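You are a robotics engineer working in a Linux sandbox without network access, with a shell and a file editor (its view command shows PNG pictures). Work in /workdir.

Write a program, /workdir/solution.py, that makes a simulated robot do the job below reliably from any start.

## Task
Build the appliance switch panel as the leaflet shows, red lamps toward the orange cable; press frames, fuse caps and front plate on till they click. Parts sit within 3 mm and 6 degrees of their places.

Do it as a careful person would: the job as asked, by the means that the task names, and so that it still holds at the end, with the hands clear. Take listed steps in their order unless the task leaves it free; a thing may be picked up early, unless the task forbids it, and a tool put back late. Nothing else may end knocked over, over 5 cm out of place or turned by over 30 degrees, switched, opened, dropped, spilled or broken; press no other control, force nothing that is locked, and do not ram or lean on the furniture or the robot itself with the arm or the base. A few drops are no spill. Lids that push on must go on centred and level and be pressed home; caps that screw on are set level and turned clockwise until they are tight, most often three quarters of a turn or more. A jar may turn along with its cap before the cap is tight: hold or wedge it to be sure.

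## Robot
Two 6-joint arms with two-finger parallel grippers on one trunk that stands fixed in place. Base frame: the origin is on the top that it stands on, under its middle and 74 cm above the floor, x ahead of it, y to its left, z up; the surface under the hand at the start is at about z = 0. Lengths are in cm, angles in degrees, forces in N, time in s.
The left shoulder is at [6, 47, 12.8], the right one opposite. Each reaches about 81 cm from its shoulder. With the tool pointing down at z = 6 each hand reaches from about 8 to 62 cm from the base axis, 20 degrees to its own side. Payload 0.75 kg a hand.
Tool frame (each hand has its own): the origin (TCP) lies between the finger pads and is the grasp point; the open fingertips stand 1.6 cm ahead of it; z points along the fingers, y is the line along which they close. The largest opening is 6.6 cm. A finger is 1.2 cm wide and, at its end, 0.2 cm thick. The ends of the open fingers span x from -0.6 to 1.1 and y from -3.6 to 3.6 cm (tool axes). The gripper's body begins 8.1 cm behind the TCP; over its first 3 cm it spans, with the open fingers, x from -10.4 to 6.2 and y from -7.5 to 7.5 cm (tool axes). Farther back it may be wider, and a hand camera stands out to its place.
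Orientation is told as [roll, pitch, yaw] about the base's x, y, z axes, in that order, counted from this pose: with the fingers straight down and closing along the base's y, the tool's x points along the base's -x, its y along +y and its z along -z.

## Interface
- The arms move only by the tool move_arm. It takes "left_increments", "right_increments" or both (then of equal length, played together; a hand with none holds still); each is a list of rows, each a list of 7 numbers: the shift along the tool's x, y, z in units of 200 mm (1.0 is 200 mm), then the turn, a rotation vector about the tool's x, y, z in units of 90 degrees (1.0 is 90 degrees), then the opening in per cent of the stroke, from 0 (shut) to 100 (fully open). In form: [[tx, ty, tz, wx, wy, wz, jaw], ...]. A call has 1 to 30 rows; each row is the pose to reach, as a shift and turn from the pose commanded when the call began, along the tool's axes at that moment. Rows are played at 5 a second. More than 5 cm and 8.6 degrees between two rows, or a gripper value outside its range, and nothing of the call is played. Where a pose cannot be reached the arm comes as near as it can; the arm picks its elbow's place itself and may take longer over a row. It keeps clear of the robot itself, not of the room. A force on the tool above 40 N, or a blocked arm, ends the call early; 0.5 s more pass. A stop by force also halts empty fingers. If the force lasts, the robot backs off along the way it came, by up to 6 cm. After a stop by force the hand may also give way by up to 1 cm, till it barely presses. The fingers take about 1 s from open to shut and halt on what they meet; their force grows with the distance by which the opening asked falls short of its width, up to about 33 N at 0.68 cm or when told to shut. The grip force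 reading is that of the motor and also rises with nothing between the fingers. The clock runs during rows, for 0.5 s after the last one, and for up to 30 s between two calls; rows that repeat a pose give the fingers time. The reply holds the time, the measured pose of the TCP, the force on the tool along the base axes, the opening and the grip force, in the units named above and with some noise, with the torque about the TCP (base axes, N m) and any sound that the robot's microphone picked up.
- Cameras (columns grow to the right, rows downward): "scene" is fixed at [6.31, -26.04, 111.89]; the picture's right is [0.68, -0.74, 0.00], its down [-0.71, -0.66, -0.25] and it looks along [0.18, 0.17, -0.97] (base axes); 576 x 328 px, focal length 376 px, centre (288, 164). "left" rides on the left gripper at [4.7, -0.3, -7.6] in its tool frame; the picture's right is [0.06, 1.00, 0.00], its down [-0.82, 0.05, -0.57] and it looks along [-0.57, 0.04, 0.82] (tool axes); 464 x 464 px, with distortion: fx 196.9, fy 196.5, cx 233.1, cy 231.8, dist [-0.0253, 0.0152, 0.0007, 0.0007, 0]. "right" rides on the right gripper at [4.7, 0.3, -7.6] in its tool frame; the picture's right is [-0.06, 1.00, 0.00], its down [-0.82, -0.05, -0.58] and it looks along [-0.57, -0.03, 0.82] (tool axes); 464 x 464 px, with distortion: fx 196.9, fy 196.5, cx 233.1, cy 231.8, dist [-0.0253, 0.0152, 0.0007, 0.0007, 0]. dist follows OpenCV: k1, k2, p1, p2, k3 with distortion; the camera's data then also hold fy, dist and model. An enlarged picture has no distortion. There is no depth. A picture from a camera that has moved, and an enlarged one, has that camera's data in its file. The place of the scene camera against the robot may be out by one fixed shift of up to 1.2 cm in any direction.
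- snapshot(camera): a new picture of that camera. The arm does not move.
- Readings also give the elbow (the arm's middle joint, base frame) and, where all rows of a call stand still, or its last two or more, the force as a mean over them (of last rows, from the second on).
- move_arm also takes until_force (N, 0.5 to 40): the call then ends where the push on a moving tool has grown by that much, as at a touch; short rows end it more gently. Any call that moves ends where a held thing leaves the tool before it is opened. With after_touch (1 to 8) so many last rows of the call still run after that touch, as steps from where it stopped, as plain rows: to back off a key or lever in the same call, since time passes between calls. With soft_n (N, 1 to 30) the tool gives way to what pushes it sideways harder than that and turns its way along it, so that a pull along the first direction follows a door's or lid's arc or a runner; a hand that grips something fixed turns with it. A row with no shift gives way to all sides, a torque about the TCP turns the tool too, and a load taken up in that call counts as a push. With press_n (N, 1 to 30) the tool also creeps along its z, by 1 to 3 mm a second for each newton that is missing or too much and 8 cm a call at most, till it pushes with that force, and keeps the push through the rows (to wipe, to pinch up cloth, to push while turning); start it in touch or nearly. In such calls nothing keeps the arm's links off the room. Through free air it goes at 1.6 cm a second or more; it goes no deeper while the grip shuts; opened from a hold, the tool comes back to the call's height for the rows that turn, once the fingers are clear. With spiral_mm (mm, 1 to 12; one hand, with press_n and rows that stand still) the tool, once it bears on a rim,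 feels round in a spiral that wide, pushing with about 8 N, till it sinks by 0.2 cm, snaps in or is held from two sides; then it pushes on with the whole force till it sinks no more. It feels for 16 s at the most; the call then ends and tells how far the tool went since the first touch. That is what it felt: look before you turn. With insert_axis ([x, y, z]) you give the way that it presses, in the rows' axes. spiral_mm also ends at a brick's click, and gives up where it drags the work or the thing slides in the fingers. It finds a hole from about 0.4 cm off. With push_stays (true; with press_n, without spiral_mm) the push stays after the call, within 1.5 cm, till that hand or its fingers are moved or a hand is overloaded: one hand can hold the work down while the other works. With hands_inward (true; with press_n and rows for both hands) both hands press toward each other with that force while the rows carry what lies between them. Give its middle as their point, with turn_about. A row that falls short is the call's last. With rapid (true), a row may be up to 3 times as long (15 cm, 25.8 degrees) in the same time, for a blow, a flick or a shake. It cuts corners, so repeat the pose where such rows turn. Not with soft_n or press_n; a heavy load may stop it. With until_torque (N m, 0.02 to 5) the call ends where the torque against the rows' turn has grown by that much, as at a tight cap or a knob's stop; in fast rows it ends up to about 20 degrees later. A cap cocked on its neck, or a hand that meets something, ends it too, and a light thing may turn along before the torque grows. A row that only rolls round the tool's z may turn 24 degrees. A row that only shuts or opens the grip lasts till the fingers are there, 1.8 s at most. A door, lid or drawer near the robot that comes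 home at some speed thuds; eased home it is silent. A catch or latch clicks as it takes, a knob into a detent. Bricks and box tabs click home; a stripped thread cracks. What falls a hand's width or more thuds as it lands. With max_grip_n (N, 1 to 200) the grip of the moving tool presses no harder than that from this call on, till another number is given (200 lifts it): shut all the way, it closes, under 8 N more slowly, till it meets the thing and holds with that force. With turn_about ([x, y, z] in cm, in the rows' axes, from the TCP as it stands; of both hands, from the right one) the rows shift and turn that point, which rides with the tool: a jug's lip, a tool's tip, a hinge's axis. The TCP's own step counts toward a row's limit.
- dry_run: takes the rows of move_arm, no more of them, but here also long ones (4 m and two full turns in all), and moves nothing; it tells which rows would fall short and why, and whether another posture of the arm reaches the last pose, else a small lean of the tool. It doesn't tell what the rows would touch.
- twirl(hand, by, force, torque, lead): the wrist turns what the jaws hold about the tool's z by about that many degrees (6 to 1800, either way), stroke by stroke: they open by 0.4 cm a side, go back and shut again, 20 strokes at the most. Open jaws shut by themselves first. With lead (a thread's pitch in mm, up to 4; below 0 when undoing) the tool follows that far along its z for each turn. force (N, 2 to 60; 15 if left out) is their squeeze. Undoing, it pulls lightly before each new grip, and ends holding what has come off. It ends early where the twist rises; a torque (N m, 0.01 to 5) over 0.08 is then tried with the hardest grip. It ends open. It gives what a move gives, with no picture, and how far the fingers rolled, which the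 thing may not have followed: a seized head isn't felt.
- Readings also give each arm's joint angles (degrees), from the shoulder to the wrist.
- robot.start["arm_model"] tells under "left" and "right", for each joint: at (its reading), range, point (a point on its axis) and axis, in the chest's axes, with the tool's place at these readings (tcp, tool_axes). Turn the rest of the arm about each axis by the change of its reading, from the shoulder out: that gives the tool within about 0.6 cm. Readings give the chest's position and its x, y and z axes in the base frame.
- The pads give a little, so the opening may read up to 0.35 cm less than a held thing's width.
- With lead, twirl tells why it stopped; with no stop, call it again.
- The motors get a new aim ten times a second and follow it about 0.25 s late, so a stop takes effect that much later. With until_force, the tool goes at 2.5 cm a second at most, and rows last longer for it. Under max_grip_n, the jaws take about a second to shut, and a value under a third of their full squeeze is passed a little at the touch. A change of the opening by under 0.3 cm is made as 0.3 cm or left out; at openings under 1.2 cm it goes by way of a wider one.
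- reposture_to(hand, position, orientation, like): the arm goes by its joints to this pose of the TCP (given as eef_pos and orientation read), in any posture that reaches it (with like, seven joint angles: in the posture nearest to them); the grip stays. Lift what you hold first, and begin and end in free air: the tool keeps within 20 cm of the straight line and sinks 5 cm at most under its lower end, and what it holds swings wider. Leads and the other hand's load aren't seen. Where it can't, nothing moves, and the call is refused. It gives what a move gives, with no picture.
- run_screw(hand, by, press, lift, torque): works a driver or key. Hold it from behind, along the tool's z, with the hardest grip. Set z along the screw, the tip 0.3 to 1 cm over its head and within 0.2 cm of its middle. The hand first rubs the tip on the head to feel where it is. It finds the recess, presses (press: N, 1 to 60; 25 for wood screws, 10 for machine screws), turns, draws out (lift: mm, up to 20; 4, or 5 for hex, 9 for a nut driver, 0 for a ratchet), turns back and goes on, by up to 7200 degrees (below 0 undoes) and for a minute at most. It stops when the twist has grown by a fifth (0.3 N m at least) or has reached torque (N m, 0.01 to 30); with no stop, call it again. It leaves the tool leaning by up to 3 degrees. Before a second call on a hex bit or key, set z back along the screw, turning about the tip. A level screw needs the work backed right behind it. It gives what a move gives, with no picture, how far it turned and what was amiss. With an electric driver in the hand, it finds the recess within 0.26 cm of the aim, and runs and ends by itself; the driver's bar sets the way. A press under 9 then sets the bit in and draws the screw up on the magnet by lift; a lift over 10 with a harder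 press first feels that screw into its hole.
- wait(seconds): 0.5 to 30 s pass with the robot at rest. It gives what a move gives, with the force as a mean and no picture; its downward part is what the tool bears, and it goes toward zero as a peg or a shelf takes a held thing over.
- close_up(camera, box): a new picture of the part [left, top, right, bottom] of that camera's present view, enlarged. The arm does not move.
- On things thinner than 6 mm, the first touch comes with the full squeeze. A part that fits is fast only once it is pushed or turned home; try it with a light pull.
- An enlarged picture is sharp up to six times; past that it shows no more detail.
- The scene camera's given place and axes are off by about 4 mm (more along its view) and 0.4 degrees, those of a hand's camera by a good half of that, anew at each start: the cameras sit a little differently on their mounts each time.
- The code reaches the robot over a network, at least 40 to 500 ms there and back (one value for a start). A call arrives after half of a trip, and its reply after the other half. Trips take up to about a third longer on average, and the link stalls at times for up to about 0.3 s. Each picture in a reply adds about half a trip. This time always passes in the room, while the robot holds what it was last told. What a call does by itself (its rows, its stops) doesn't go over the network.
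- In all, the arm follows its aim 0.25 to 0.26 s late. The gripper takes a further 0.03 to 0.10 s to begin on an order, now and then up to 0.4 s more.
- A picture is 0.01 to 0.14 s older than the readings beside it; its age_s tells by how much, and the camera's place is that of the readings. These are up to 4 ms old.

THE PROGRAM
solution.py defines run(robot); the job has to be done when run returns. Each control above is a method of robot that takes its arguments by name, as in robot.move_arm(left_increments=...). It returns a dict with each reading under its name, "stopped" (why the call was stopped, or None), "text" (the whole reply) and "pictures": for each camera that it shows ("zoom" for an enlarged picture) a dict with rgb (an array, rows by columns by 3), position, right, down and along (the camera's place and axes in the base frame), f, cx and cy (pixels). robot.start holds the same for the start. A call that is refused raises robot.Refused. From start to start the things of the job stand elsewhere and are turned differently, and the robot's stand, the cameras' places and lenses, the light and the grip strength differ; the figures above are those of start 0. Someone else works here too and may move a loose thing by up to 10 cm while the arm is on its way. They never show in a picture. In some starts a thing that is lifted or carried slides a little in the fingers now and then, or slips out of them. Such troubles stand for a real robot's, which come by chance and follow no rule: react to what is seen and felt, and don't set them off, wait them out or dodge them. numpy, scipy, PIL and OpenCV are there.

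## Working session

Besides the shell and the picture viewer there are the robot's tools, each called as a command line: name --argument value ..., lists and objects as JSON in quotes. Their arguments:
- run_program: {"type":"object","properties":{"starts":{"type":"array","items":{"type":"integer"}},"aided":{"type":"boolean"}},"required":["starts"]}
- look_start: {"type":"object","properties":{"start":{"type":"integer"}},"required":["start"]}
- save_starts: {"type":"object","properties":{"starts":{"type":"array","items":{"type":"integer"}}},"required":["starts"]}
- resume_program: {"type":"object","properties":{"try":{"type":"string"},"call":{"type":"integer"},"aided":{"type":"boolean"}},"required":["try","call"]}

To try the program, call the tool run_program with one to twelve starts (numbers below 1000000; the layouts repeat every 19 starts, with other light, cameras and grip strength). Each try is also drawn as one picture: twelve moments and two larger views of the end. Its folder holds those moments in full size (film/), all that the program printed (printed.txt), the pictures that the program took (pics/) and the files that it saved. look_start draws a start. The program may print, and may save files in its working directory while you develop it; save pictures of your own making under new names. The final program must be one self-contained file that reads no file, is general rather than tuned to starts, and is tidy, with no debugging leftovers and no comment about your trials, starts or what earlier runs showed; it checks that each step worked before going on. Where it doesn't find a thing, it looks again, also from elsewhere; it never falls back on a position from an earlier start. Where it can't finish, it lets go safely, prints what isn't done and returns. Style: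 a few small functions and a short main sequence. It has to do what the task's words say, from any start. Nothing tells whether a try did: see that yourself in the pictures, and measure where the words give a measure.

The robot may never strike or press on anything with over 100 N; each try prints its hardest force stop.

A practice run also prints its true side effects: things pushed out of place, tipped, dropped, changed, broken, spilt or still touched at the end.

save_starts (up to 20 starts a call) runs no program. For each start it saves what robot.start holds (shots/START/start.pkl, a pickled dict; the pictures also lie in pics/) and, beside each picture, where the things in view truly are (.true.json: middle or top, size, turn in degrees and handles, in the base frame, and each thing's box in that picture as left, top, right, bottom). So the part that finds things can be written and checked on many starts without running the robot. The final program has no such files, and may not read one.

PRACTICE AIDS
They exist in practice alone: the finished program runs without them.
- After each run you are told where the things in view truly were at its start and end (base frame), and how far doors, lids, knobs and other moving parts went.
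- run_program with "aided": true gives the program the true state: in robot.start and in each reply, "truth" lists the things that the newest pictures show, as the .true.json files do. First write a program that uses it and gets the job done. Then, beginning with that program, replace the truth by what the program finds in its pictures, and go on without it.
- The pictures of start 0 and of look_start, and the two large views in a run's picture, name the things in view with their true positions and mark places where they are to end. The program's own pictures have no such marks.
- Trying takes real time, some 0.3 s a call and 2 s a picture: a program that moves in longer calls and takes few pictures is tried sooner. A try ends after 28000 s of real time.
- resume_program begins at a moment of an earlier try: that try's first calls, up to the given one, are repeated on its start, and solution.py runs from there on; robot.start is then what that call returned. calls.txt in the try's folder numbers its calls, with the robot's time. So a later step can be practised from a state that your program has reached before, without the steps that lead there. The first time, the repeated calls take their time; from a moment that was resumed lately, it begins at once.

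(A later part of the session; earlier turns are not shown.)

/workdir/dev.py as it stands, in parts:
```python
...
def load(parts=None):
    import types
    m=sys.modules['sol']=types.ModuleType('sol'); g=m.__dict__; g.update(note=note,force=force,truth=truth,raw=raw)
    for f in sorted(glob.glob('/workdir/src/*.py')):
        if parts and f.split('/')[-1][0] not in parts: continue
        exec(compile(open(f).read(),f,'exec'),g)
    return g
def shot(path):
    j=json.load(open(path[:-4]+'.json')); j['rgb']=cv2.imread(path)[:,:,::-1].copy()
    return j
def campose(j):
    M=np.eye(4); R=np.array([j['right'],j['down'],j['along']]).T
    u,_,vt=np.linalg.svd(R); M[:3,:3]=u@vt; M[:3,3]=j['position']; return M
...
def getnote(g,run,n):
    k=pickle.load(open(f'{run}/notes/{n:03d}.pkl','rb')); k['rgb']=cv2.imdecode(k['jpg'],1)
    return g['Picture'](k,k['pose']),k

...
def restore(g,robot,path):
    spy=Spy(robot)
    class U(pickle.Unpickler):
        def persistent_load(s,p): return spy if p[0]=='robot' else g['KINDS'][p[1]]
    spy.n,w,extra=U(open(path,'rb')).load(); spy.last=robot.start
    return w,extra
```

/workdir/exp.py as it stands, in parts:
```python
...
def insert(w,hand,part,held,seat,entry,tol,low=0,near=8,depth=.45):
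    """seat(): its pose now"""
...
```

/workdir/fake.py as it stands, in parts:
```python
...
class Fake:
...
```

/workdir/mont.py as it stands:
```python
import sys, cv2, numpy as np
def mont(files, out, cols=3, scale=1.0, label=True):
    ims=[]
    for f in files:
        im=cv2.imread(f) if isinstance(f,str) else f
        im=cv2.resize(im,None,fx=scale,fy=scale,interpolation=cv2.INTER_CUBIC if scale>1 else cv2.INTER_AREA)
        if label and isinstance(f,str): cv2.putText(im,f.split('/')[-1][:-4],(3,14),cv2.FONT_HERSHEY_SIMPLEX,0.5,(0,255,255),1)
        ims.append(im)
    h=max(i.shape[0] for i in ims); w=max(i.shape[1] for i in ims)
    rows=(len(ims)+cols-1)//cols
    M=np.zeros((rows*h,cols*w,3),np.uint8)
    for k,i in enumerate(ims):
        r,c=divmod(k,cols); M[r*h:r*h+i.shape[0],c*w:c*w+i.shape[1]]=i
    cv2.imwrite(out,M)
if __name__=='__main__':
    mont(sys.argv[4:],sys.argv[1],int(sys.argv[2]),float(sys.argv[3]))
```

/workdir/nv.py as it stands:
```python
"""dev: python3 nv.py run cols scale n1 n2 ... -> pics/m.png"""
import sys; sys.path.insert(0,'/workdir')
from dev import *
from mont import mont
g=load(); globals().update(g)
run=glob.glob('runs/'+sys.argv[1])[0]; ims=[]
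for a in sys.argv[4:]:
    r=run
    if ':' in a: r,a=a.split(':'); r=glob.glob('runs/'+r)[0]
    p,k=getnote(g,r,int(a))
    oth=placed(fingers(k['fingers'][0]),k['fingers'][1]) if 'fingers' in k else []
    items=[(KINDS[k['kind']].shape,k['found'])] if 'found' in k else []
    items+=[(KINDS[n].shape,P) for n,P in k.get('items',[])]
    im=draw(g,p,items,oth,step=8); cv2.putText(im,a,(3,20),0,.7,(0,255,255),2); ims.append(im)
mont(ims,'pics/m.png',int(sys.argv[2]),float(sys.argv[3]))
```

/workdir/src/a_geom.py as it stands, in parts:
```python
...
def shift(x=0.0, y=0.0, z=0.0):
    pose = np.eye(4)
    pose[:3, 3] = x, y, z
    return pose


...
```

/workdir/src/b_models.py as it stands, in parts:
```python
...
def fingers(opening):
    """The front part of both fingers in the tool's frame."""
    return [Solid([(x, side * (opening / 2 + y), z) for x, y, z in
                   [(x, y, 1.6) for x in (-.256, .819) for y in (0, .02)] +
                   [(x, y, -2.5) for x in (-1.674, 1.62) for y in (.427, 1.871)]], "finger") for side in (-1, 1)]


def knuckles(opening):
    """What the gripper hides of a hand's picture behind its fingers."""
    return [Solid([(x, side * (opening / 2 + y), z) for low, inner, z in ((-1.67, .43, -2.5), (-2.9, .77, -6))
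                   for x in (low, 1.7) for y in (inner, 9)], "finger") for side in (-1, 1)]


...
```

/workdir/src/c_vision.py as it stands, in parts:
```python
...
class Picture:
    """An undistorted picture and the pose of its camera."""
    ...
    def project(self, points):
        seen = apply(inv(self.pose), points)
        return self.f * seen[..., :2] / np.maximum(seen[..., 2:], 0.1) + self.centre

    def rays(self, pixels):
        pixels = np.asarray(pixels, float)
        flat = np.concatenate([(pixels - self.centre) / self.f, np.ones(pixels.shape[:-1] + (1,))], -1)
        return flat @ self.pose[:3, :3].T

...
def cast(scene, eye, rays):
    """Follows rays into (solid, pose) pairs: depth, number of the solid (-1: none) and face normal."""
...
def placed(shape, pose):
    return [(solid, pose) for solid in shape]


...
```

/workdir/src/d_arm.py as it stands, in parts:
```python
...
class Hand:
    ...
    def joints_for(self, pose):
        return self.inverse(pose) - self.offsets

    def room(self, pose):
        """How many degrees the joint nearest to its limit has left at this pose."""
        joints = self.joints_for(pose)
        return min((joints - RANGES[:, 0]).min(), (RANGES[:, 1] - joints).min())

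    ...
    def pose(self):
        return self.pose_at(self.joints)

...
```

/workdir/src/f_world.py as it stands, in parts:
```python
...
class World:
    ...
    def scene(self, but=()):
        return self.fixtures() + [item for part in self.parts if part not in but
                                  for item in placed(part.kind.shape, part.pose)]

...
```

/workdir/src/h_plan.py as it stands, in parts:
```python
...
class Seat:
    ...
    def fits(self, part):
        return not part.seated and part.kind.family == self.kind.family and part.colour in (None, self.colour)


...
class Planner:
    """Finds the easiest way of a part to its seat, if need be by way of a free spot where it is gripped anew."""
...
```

View /workdir/pics/m.png

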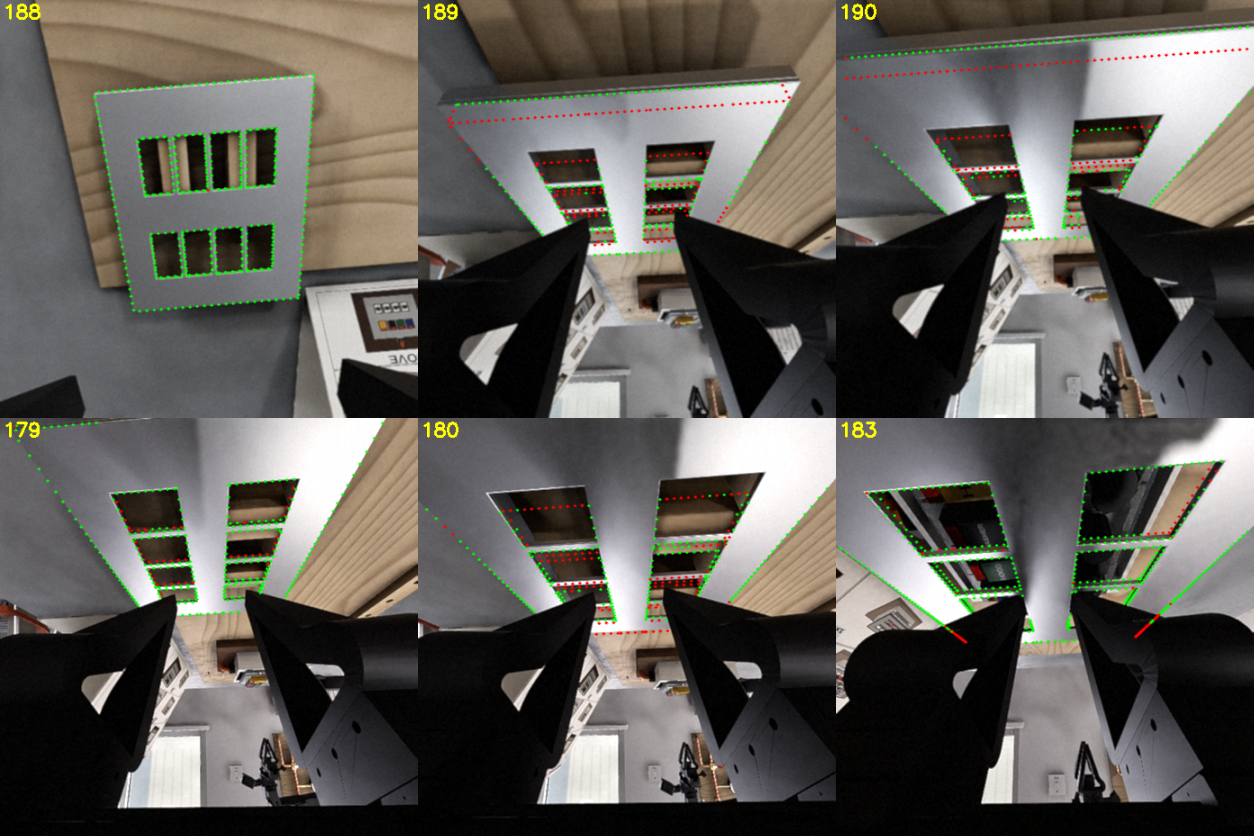

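```bash
cd /workdir; grep -E "^recognise (green|yellow)" runs/026_start2/log.txt | head -4; grep -E "^recognise yellow" runs/026_start10/log.txt | head; grep -E "^(recognise|PLAN) black" runs/026_start15/log.txt | head; awk '/^PLAN red fuse at x -3, y -3.81/{p=1} p' runs/026_start2/log.txt | grep -v -E "^(   press|saved)" | sed 's/np.float64//g' | cut -c1-140 | awk '/^PLAN/{n++} n<=2 && /^(PLAN|held|over|peck|down|felt|seated|   truth|  \[)/' | head -30;  awk '/^PLAN cap at x -3, y -1.27/{p=1} p' runs/026_start2/log.txt | sed 's/np.float64//g' | cut -c1-140 | head -24
```

```text
recognise green switch [14.83 33.61  1.58] 86 -57 0.75 0.69 #5
recognise yellow switch [27.39 22.51  3.25] 0 12 0.85 0.68 #6
recognise yellow switch [27.6  22.56  3.24] 1 12 0.79 0.90 #68
recognise yellow switch [27.61 22.54  3.21] 0 12 0.58 0.76 #69
recognise yellow switch [15.37 30.14  1.29] 87 -122 0.75 0.63 #9
recognise black switch [15.41 31.4   2.21] 2 -26 0.71 0.77 #6
PLAN black switch at x 3, y -1.27 in the box [15.41 31.4   2.21] left 18 2.0 5.61 False [24.  24.   1.2]
recognise black switch [15.43 31.38  2.21] 9 -38 0.07 0.00 #73
PLAN red fuse at x -3, y -3.81 in the box [ 22.54 -25.77   3.14] right -6 0.6 0.89 True [-3.   -3.81  0.9 ]
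held 0.25 [-0.03 -0.04  0.07  0.04 -0.    0.02] 0.34 [ 0.   -0.03 -0.1  -0.08 -8.64  0.02] #127
held 0.38 [ 0.01 -0.   -0.02  0.04  0.19  0.  ] 0.39 [ 0.   -0.    0.01 -0.02  0.26  0.01] #128
held 0.39 [ 0.01  0.   -0.01  0.07  0.02 -0.01] 0.67 [-0.1  -0.    0.34 -0.07  6.72  0.  ] #129
over [-0.05 -0.06  1.81] [-0.12 -0.17 -0.17]
peck [0.09 0.08 1.71] [-1.3 -2.8 11. ]
  [459] move_arm spiral 693.8 | the right tool went since the first touch: [0.21, 0.5, -0.62] / stopped in row 5 (right hand): it sank and b
felt [0.29 0.54 1.07] [1.2 1.6 4.7]
held 0.23 [-0.14 -0.01  0.07 -0.02 -0.02 -0.02] 0.42 [-0.18 -0.02  0.38  0.4  15.7  -0.01] #131
over [ 0.   -0.06  1.87] [-0.03 -0.16  0.13]
peck [ 0.05 -0.01  1.32] [-0.8 -2.1  6.6]
down [0.4  0.55 1.1 ] [ 3.5  6.6 16.6]
  [470] move_arm spiral 721.9 | the right tool went since the first touch: [0.07, 0.21, -0.32]
felt [0.45 0.67 0.77] [2.5 1.  8.4]
held 0.24 [ 0.3  -0.03  0.09  0.1   0.15 -0.06] 0.23 [ 0.29 -0.02  0.    0.07  1.43 -0.04] #133
over [-0.03 -0.04  1.95] [ 0.51  0.59 -0.36]
peck [-0.07 -0.07  1.02] [-2.5 -3.7  0.7]
down [0.11 0.12 0.22] [ 2.2  2.8 11. ]
seated fuse 0.39 [ 0.1  -0.15  0.07  0.83  0.33  0.33] #135
   truth [30.15 -2.98  8.83] [('fuse module', [30.2, -2.9, 7.1], -89.0, 0), ('cartridge f', [30.1, -2.9, 9.4], -29.0, 90)]
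PLAN cap at x -3, y 3.81 in the box [ 27.32 -14.13   2.15] right -12 1.56 1.55 True [-3.    3.81  2.08]
held 0.35 [-0.05 -0.03  0.09 -0.03 -0.05  0.02] 0.35 [-0.05 -0.03  0.09 -0.01 -0.42 -0.  ] #138
held 0.47 [-0.01 -0.    0.02 -0.08 -0.03  0.04] 0.48 [ 0.05 -0.   -0.1  -0.08 -3.37  0.01] #139
held 0.46 [ 0.    0.   -0.01 -0.03 -0.02  0.01] 0.4 [-0.04 -0.01  0.07 -0.05  3.28  0.03] #140
over [-0.01 -0.04  1.58] [-0.24  0.15  0.03]
peck [0.12 0.15 1.09] [-0.7 -1.3  1.8]
  [511] move_arm spiral 792.0 | the right tool went since the first touch: [-0.1, 0.16, -0.29]
felt [ 0.13  0.49 -0.  ] [-2.6 -4.   3.9]
seated cap 0.64 [-0.25 -0.09  0.16  0.37  1.27 -0.51] #142
   truth [30.23  4.59  9.65] [('cartridge f', [30.2, 5.1, 8.8], 62.0, 0), ('fuse cap', [30.2, 5.0, 9.7], 167.0, 0)]
PLAN cap at x -3, y -1.27 in the box [ 27.19 -24.3    2.19] right -6 1.56 0.99 True [-3.   -1.27  2.08]
recognise cap [ 27.43 -24.39   2.26] 0 3 0.83 0.54 #156
recognise cap [ 27.51 -24.44   2.41] 2 3 0.76 0.61 #157
shut 1.48 [ 0.03 -0.01  0.07]
held 0.35 [-0.01 -0.03  0.16  0.06 -0.09 -0.01] 0.38 [ 0.1  -0.04 -0.06 -0.09 -4.86 -0.02] #158
held 0.42 [-0.01  0.02  0.02 -0.16 -0.03  0.05] 0.42 [ 0.25  0.01 -0.46  0.14 -8.03 -0.04] #159
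held 0.3 [ 0.02 -0.01 -0.   -0.05 -0.03  0.01] 0.38 [ 0.24 -0.01 -0.41 -0.04 -7.17 -0.01] #160
panel [(0.54), (0.55)] 1457 [-0.01  0.02  0.02 -0.12 -0.05 -0.04] #161
over [0.   0.06 1.62] [0.   0.01 0.17]
peck [-0.11  0.01  0.85] [-0.6 -1.   1.4]
down [-0.09  0.03  0.84] [2.7 7.9 8.2]
  [591] move_arm spiral 911.0 | the right tool went since the first touch: [0.11, 0.62, -0.18]
felt [0.07 0.67 0.64] [ -3.7 -11.   10.5]
held 0.38 [ 0.08 -0.02 -0.18  0.08  0.11 -0.02] 0.35 [ 0.09 -0.02 -0.2   0.03 -0.09 -0.  ] #162
panel [(0.35), (0.52)] 1455 [ 0.11  0.35 -0.03  0.2   0.11 -0.33] #163
over [ 0.04 -0.04  1.53] [ 0.14  0.14 -0.08]
peck [-0.05  0.05  0.91] [-1.6 -2.4  1.6]
down [-0.03  0.09  0.85] [1.3 2.2 5.2]
  [604] move_arm spiral 941.1 | the right tool went since the first touch: [-0.12, -0.54, -0.13]
felt [-0.13 -0.38  0.69] [-1.1 -2.5  2.2]
held 0.17 [-0.14 -0.02  0.05  0.03 -0.08  0.  ] 0.16 [-0.11 -0.    0.06  0.01  1.85 -0.02] #164
panel [(0.56), (0.55)] 1492 [-0.04  0.2   0.02 -0.14 -0.1  -0.13] #165
over [-0.11  0.05  1.79] [0.32 0.51 0.37]
peck [0.09 0.08 0.84] [-5.2 -8.6 -0.6]
```

```bash
cd /workdir; cat > flow.py <<'E'
"""dev: real movement of the held part between consecutive in-hand pictures (template match)"""
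import sys; sys.path.insert(0,'/workdir')
from dev import *
import os
g=load(); globals().update({k:v for k,v in g.items() if k[0]!='_'})
def grad(im):
    y=cv2.GaussianBlur(np.log(im+.05),(0,0),1.2); gx=cv2.Sobel(y,-1,1,0); gy=cv2.Sobel(y,-1,0,1)
    m=np.sqrt((gx**2+gy**2).sum(-1)); return (m/(m+.3)).astype(np.float32)
for run in sorted(glob.glob('runs/'+sys.argv[1])):
    prev=None; out=[]
    for n in range(len(os.listdir(f'{run}/notes'))):
        k=pickle.load(open(f'{run}/notes/{n:03d}.pkl','rb'))
        if k['text'].startswith('held'):
            p,k=getnote(g,run,n)
            if prev is not None:
                q,kq,nq=prev; s=q.f/p.f; A=np.array([[s,0,q.centre[0]-s*p.centre[0]],[0,s,q.centre[1]-s*p.centre[1]]])
                cur=cv2.warpAffine(p.rgb,A,tuple(int(v) for v in q.size))
                px=np.stack(np.meshgrid(np.arange(0,q.size[0],4),np.arange(0,q.size[1],4)),-1)
                sh=KINDS[k['kind']].shape
                wh=cast(placed(sh,kq['found'])+placed(fingers(kq['fingers'][0]+-.1)+knuckles(kq['fingers'][0]),kq['fingers'][1]),q.pose[:3,3],q.rays(px.reshape(-1,2)))[1].reshape(px.shape[:2])
                mask=cv2.resize(((wh>=0)&(wh<len(sh))).astype(np.uint8),None,fx=4,fy=4,interpolation=0)[:q.size[1],:q.size[0]]
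                fin=cv2.resize((wh>=len(sh)).astype(np.uint8),None,fx=4,fy=4,interpolation=0)[:q.size[1],:q.size[0]]
                mask=cv2.dilate(mask,np.ones((5,5)))&(1-cv2.dilate(fin,np.ones((13,13))))
                a,b=grad(q.rgb),grad(cur); R=45
                if mask[R:-R,R:-R].sum()>200:
                    r=cv2.matchTemplate(b,a[R:-R,R:-R],cv2.TM_CCOEFF_NORMED,mask=mask[R:-R,R:-R].astype(np.float32)); r[~np.isfinite(r)]=0
                    j=np.unravel_index(r.argmax(),r.shape); d=(np.array(j[::-1])-R)*10/q.f
                    if norm(d)>float(sys.argv[2]): out.append(f"#{nq}>{n} {k['kind']} {d} {r.max():.2f}/{r[R,R]:.2f}")
            prev=p,k,n
        elif k['text'].startswith('rec'): prev=None
    print(run,'; '.join(out))
E
python3 flow.py '026*' .06
```

```text
runs/026_start0 #141>142 fuse [ 0.39 -0.02] 0.39/0.33; #192>194 plate [ 0.05 -0.81] 0.61/0.40
runs/026_start10 #46>47 frame [-0.04  0.44] 0.56/0.54; #177>179 plate [0.55 0.09] 0.54/0.43
runs/026_start12 #135>136 fuse [-0.05 -0.24] 0.48/0.21; #142>143 fuse [ 0.05 -0.15] 0.38/0.23; #149>150 fuse [ 0.04 -0.21] 0.45/0.23; #200>202 plate [0.54 0.41] 0.40/0.33
runs/026_start13 #33>34 frame [ 0.   -0.11] 0.79/0.71; #67>68 green switch [ 0.  -0.1] 0.74/0.33; #99>100 fuse module [-0.02 -0.14] 0.61/0.30; #126>127 fuse [ 0.06 -0.25] 0.36/0.23; #134>135 fuse [ 0.   -0.28] 0.48/0.21; #141>142 fuse [ 0.27 -0.21] 0.41/0.18; #199>201 plate [ 0.96 -0.59] 0.50/0.32
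runs/026_start15 #120>121 fuse [ 0.01 -0.34] 0.30/0.29; #193>195 plate [ 0.7  -0.18] 0.39/0.30
runs/026_start18 #196>198 plate [0.77 0.45] 0.47/0.28
runs/026_start2 #85>86 fuse module [-0.02 -0.14] 0.58/0.25; #105>106 fuse [-0.39  0.29] 0.39/0.31; #129>131 fuse [-0.01  0.11] 0.58/0.22; #131>133 fuse [-0.01  0.35] 0.36/-0.12; #162>164 cap [0.   0.09] 0.35/0.20
runs/026_start3 #125>126 fuse [ 0.07 -0.22] 0.45/0.22; #132>133 fuse [-0.06 -0.21] 0.48/0.20; #195>197 plate [1.   0.14] 0.40/0.26
runs/026_start4 #69>70 green switch [ 0.   -0.09] 0.67/0.36; #102>103 fuse module [-0.05 -0.26] 0.70/0.23; #195>197 plate [-0.05 -0.27] 0.72/0.65; #197>199 plate [1.05 0.27] 0.40/0.32
runs/026_start5 #187>189 plate [ 0.88 -0.32] 0.39/0.31
runs/026_start7 #57>58 blue switch [-0.01 -0.18] 0.67/0.28; #92>93 fuse module [ 0.02 -0.11] 0.64/0.36; #120>121 fuse [-0.04 -0.26] 0.41/0.34; #127>128 fuse [-0.39  0.26] 0.43/0.25; #142>143 cap [ 0.   -0.09] 0.58/0.16; #185>187 plate [1.08 0.18] 0.38/0.25
runs/026_start9 #110>111 fuse [-0.01 -0.24] 0.36/0.26; #112>114 fuse [0.01 0.17] 0.50/0.06; #127>128 fuse [-0.39  0.26] 0.38/0.26; #142>143 cap [-0.01 -0.09] 0.63/0.23; #162>163 cap [-0.01 -0.11] 0.60/0.27
```

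```bash
cd /workdir; cat > /tmp/t3.py <<'E'
import sys; sys.path.insert(0,'/workdir')
from dev import *
g=load(); globals().update({k:v for k,v in g.items() if k[0]!='_'})
from fake import Fake
import os; os.chdir('/tmp')
for run,k in (('026_start2',3),('026_start10',5)):
    w,_=restore(g,Fake(1),f'/workdir/runs/{run}/s{k}.pkl')
    part=[p for p in w.parts if LEAFLET[k].fits(p)][0]; P=Planner(w,part); print(part.middle,part.pose[:3,:3].T)
    print([(p.kind.name,p.middle) for p in w.parts if norm(p.middle-part.middle)<10])
    for hand in w.hands[:1]:
        for grip in GRIPS[part.kind.family]:
            tool=part.pose@grip.pose
            if tool[2,2]<-.5:
                print(hand.name,grip.yaw,grip.tilt,grip.width,tool[:3,2],'room',[round(hand.room(p)) for p in (tool, shift(z=4) @ tool, tool @ shift(z=-4))],hand.joints_for(tool).round(),'gap',round(P.room.gap(tool,grip.width+1.2),2))
E
python3 /tmp/t3.py
```

```text
[14.83 33.61  1.58] [[ 0.54 -0.84  0.02]
 [ 0.04  0.05  1.  ]
 [-0.84 -0.54  0.06]]
[('green switch', array([14.83, 33.61,  1.58]))]
left -90 -54 3.17 [ 0.46  0.27 -0.84] room [22, 25, 27] [-97.  -8. 150.  30.  63.  30.] gap -3.68
left -90 -48 3.17 [ 0.53  0.32 -0.78] room [23, 26, 29] [-100.   -3.  149.   32.   66.   25.] gap -3.51
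left -90 -42 3.17 [ 0.6   0.36 -0.71] room [25, 27, 30] [-103.    2.  147.   33.   70.   20.] gap -3.05
left -90 -36 3.17 [ 0.66  0.4  -0.64] room [27, 28, 32] [-106.    7.  145.   34.   73.   17.] gap -2.61
left -90 -30 3.17 [ 0.71  0.44 -0.55] room [29, 29, 34] [-108.   13.  143.   35.   76.   13.] gap -2.09
left 90 30 3.17 [ 0.71  0.44 -0.55] room [1, 6, 3] [-107.   11.  144.   35.   77. -166.] gap -3.31
left 90 36 3.17 [ 0.66  0.4  -0.64] room [4, 10, 6] [-105.    6.  146.   35.   74. -163.] gap -3.71
left 90 42 3.17 [ 0.6   0.36 -0.71] room [8, 14, 10] [-103.    1.  147.   34.   70. -159.] gap -3.86
left 90 48 3.17 [ 0.53  0.32 -0.78] room [13, 19, 14] [ -99.   -4.  149.   32.   67. -154.] gap -3.83
left 90 54 3.17 [ 0.46  0.27 -0.84] room [18, 24, 20] [ -96.   -9.  151.   30.   63. -149.] gap -3.78
[15.37 30.14  1.29] [[-0.53 -0.85  0.01]
 [ 0.05 -0.03  1.  ]
 [-0.84  0.53  0.06]]
[('yellow switch', array([15.37, 30.14,  1.29]))]
left -90 -54 3.17 [ 0.45 -0.29 -0.84] room [4, 9, 7] [-100.  -30.  168.   51.   39.   79.] gap -9.35
left -90 -48 3.17 [ 0.53 -0.34 -0.78] room [1, 6, 5] [-110.  -27.  171.   60.   44.   60.] gap -8.6
left -90 -42 3.17 [ 0.59 -0.38 -0.71] room [0, 4, 3] [-120.  -20.  172.   67.   49.   43.] gap -7.6
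left -90 -36 3.17 [ 0.65 -0.41 -0.63] room [-1, 2, 2] [-129.  -11.  173.   71.   54.   27.] gap -8.95
left -90 -30 3.17 [ 0.7  -0.45 -0.55] room [-1, 1, 2] [-137.    0.  173.   72.   58.   13.] gap -10.45
left 90 30 3.17 [ 0.7  -0.45 -0.55] room [-1, 1, 2] [-135.   -3.  173.   72.   59. -164.] gap -10.0
left 90 36 3.17 [ 0.65 -0.41 -0.63] room [-1, 2, 2] [-127.  -13.  173.   71.   54. -150.] gap -9.15
left 90 42 3.17 [ 0.59 -0.38 -0.71] room [0, 4, 3] [-117.  -22.  172.   67.   49. -134.] gap -10.68
left 90 48 3.17 [ 0.53 -0.34 -0.78] room [2, 7, 5] [-107.  -28.  170.   60.   44. -116.] gap -9.85
left 90 54 3.17 [ 0.45 -0.29 -0.84] room [4, 9, 7] [-97. -31. 168.  50.  39. -98.] gap -8.27
```

View /workdir/runs/026_start15/film.png

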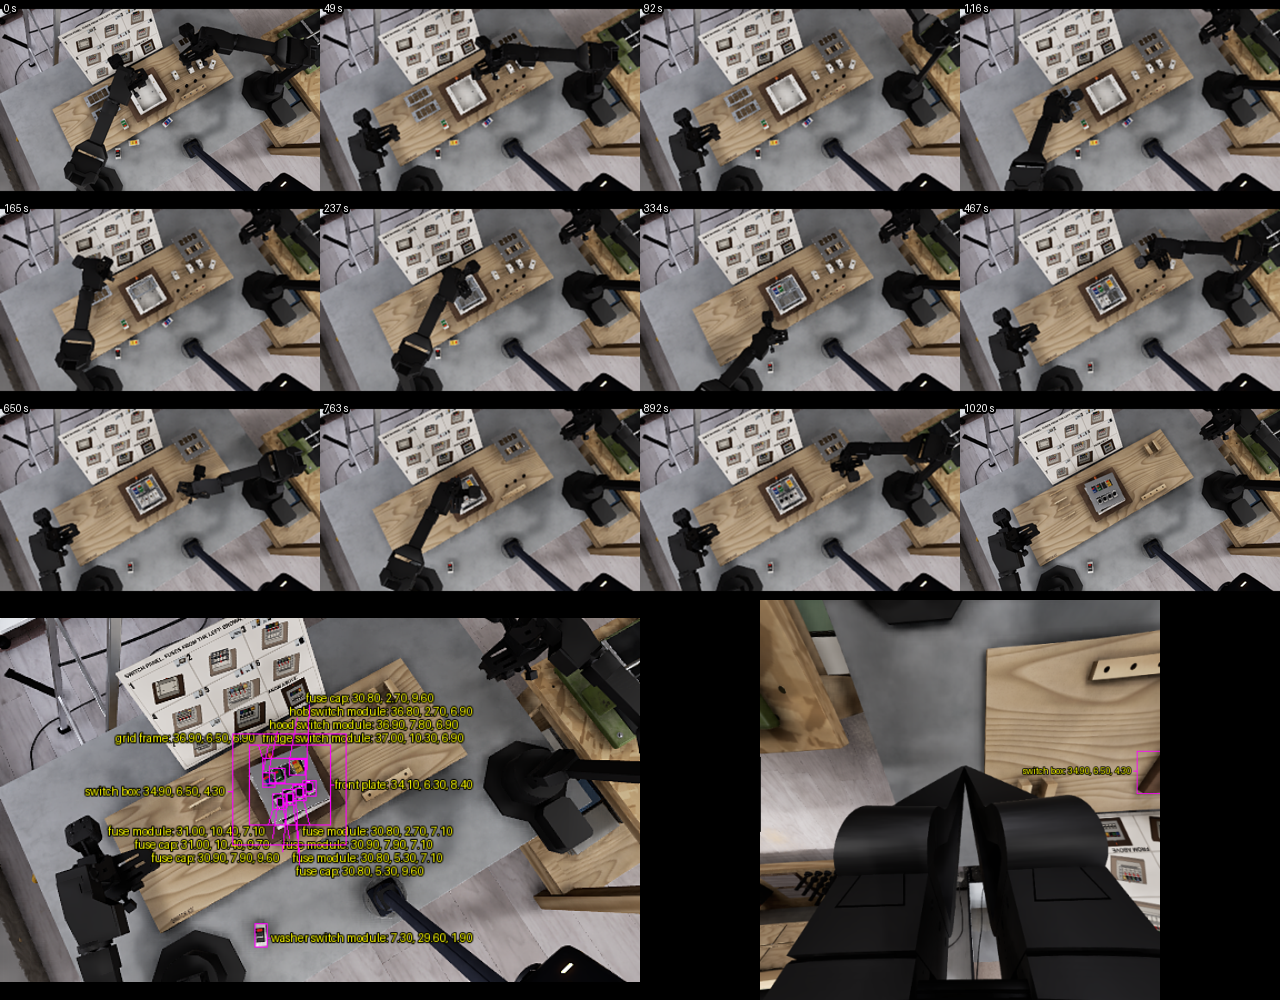

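```bash
cd /workdir; cat > /tmp/t4.py <<'E'
import sys; sys.path.insert(0,'/workdir')
from dev import *
from mont import mont
g=load(); globals().update({k:v for k,v in g.items() if k[0]!='_'})
ims=[]
for s in (1,4):
    j=shot(sorted(glob.glob(f'shots/{s}/pics/*scene.png'))[0]); p=Picture(j,campose(j))
    im=cv2.resize(np.clip(j['rgb'][:,:,::-1]*1.0/255,0,1)**.5*255,None,fx=3,fy=3,interpolation=cv2.INTER_CUBIC).astype(np.uint8)
    for y in (47,-47):
        for r,z,c in ((11.5,0,(0,0,255)),(6,6,(0,255,0)),(6,13,(255,255,0))):
            a=np.linspace(0,6.28,60)
            for q in p.project(np.c_[6+r*np.cos(a),y+r*np.sin(a),0*a+z]): cv2.circle(im,tuple((q*3).astype(int).tolist()),1,c,-1)
    ims+= [im[200:684,1200:1728],im[500:984,250:778]]
mont(ims,'pics/m.png',4,.7)
E
python3 /tmp/t4.py
```

```text
(no output)
```

View /workdir/pics/m.png

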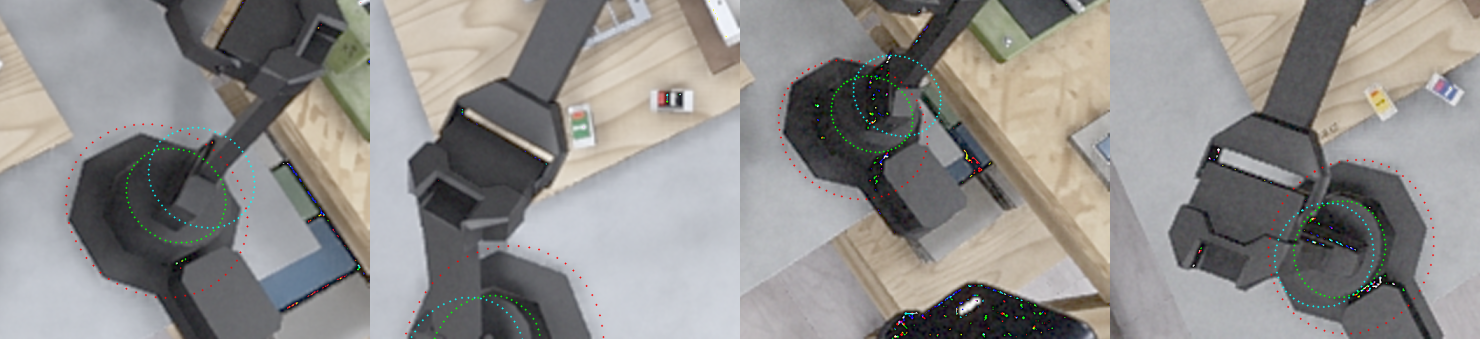

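```bash
cd /workdir; cat > pk.py <<'E'
"""dev: how the insertions went"""
import sys,re,glob,collections
R=collections.defaultdict(list)
for f in sorted(glob.glob('runs/'+sys.argv[1]+'/log.txt')):
    cur=None; s=f.split('start')[1].split('/')[0]
    for l in open(f):
        if l.startswith('PLAN'):
            fam=re.search(r'(frame|switch|module|fuse|cap|plate) at',l).group(1); cur=[s+':']; R[fam].append(cur)
        w=l.split(' ')[0]
        if w in('peck','down','felt') and cur: cur.append(w[0])
for fam,v in R.items():
    c=collections.defaultdict(list)
    for x in v:
        if len(x)>1: c[''.join(x[1:])].append(x[0][:-1])
    print(fam,{k:(len(a) if len(a)>6 else a) for k,a in c.items()})
E
python3 pk.py '026*'; grep -h -A3 "^peck" runs/026_start18/log.txt | head -3;  awk '/^PLAN frame at x -3/{p=1} p' runs/026_start18/log.txt | sed 's/np.float64//g' | cut -c1-140 | head -10; python3 nv.py 026_start18 4 0.7 49 50 51 54
```

```text
frame {'pd': 20, 'pf': ['0', '10', '10', '18']}
switch {'pd': 29, 'pf': 14, 'pdf': ['3', '5']}
module {'pd': 34, 'pf': 13, 'pfpf': ['18']}
fuse {'pd': 37, 'pf': 8, 'pfpdfpd': ['2'], 'pdf': ['4'], 'pfpdf': ['9']}
cap {'pd': 41, 'pdf': ['15', '3', '5'], 'pf': ['2', '7'], 'pdfpdfpdf': ['2']}
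plate {}
peck [-0.03  0.02  0.23] [-5.2  8.  -0.8]
down [0.06 0.01 0.07] [ 6.8 -8.7 -0.3]
seated frame 0.51 [ 0.13  0.06  0.03 -0.05  0.03  0.03] #41
PLAN frame at x -3, y 0 in the box [45.01 11.65  2.25] left -12 0.79 5.45 True [-3.  0.  0.]
recognise frame [44.9  11.58  2.34] 0 -1 0.73 0.83 #45
recognise frame [44.92 11.54  2.31] 0 -1 0.70 0.81 #46
shut 0.68 [ 0.04 -0.   -0.03]
held 0.74 [-0.01  0.01 -0.01 -0.03  0.02 -0.19] 0.74 [-0.01  0.01 -0.01 -0.02  0.02 -0.19] #47
held 0.83 [ 0.   -0.01 -0.   -0.21 -0.01  0.05] 0.83 [ 0.   -0.01 -0.   -0.21 -0.    0.04] #48
held 0.7 [ 0.   -0.01  0.01  0.02 -0.07  0.08] 0.7 [ 0.   -0.01  0.01  0.01 -0.08  0.08] #49
panel [(0.71), (0.71)] 184 [ 0.02 -0.11  0.07  0.05  0.04 -0.15] #50
over [-0.04  0.01  1.25] [-0.08  0.07 -0.08]
peck [ 0.1  -0.31  0.94] [-4.5  8.9  1.6]
```

View /workdir/pics/m.png

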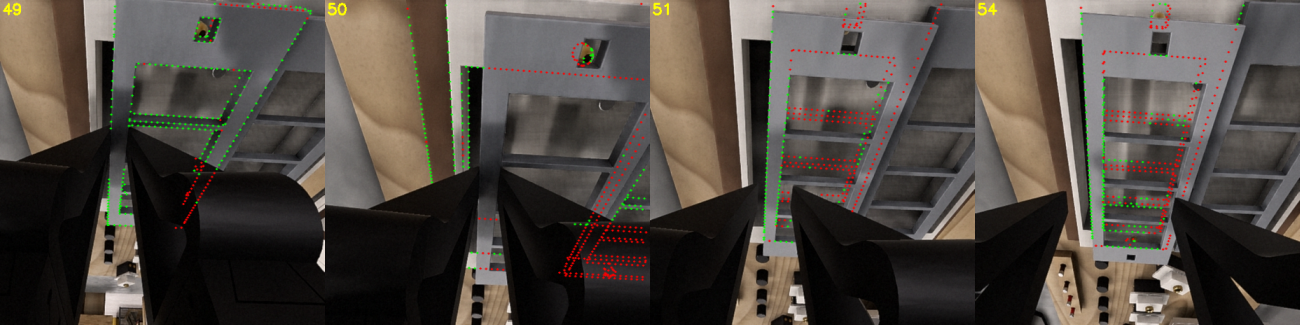

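```bash
cd /workdir; for k in frame "blue switch" "green switch" "black switch" "yellow switch" "fuse module" "fuse 0" cap plate; do echo "$k:" $(grep -h "^seated $k" runs/026*/log.txt | sed 's/ \[.*//' | awk '{print $NF}' | sort -n | head -14) ... $(grep -h "^seated $k" runs/026*/log.txt | sed 's/ \[.*//' | awk '{print $NF}' | sort -n | awk '{a[NR]=$1} END{print a[int(NR/2)], a[NR]}'); done; grep -H "^seated fuse 0" runs/026*/log.txt | sed 's/runs.//;s/.log.txt:seated fuse//' | sort -k2 -n | head -5; grep -H "^seated .* switch" runs/026*/log.txt | sed 's/runs.//;s/.log.txt:seated//' | sort -k4 -n | head -3;  grep -h "^panel" runs/026*/log.txt | sed 's/np.float64//g;s/[(),]//g;s/\[/ /g;s/\]/ /g' | awk '{m=$2>$3?$2:$3; print m}' | sort -n | awk '{a[NR]=$1} END{print a[1],a[int(NR*.02)],a[int(NR*.05)],a[int(NR*.1)],a[int(NR/2)],a[NR]}'
```

```text
frame: 0.14 0.19 0.26 0.27 0.27 0.3 0.31 0.31 0.32 0.33 0.33 0.33 0.33 0.34 ... 0.41 0.6
blue switch: 0.54 0.64 0.64 0.65 0.66 0.7 0.75 0.75 0.76 0.76 0.79 0.8 ... 0.7 0.8
green switch: 0.56 0.58 0.59 0.61 0.62 0.64 0.65 0.67 0.69 0.73 0.76 ... 0.62 0.76
black switch: 0.5 0.52 0.54 0.61 0.62 0.66 0.67 0.69 0.7 0.73 0.8 ... 0.62 0.8
yellow switch: 0.52 0.55 0.58 0.59 0.69 0.73 0.74 0.74 0.74 0.78 0.78 ... 0.69 0.78
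fuse module: 0.32 0.32 0.54 0.56 0.56 0.57 0.57 0.58 0.59 0.6 0.6 0.61 0.61 0.62 ... 0.64 0.87
fuse 0: 0.36 0.39 0.51 0.52 0.53 0.55 0.57 0.57 0.57 0.57 0.57 0.57 0.58 0.58 ... 0.6 0.73
cap: 0.52 0.54 0.54 0.55 0.56 0.56 0.56 0.56 0.57 0.57 0.58 0.58 0.59 0.59 ... 0.65 0.73
plate: 0.14 0.18 0.2 0.22 0.24 0.26 0.58 0.68 0.69 0.74 0.79 0.81 0.82 0.82 ... 0.79 0.85
026_start9 0.36 [-0.19  0.06 -0.09 -0.38 -0.9  -0.05] #116
026_start2 0.39 [ 0.1  -0.15  0.07  0.83  0.33  0.33] #135
026_start18 0.51 [-0.12 -0.06  0.18 -0.58  0.81 -0.32] #142
026_start13 0.52 [-0.08  0.17  0.08  0.72 -0.21 -0.03] #152
026_start13 0.53 [-0.04  0.05  0.15  0.87  0.52 -0.2 ] #145
026_start2 black switch 0.5 [-0.23 -0.05 -0.11 -0.06  0.19  0.12] #67
026_start3 black switch 0.52 [-0.05 -0.03 -0.01 -0.73  0.21  0.09] #72
026_start5 yellow switch 0.52 [-0.05  0.05 -0.02 -0.24 -0.09  0.22] #83
0.16 0.28 0.38 0.44 0.57 0.83
```

```bash
cd /workdir; grep -H -E "^seated (frame|fuse module)" runs/026*/log.txt | sed 's/runs.//;s/.log.txt:seated//;s/fuse module/fm/' | sort -k3 -n | awk '$3<.33' | cut -c1-90; python3 nv.py 026_start9 4 0.7 116 $(grep -H -E "^seated (frame|fuse module)" runs/026*/log.txt | sed 's/runs.//;s/.log.txt:seated//;s/fuse module/fm/' | sort -k3 -n | awk '$3<.33 && $3>.2 {print $1":"substr($NF,2)}' | awk 'NR==1||NR==2||NR>5' | head -7)
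```

```text
026_start18 frame 0.14 [-0.25 -0.13  0.19 -1.51  0.66 -0.41] #51
026_start18 frame 0.19 [-0.04  0.12  0.08 -1.29 -0.96 -0.89] #54
026_start5 frame 0.26 [ 0.02 -0.11 -0.16  2.31  0.46  0.14] #55
026_start10 frame 0.27 [ 0.03  0.19  0.16 -4.5  -0.16  0.41] #49
026_start15 frame 0.27 [ 0.01 -0.   -0.03 -0.32 -0.14 -0.27] #58
026_start9 frame 0.3 [-0.02  0.01 -0.03  0.07 -0.02 -0.14] #51
026_start4 frame 0.31 [ 0.04  0.16  0.02 -2.21 -0.59 -0.7 ] #50
026_start5 frame 0.31 [-0.03  0.    0.09  0.15  0.49  0.24] #52
026_start4 frame 0.32 [-0.    0.   -0.05  0.14 -0.1  -0.09] #53
026_start5 fm 0.32 [ 0.02 -0.03  0.01  0.03 -0.05 -0.01] #104
026_start5 fm 0.32 [-0.07 -0.26  0.02 -2.92  0.02 -0.09] #111
```

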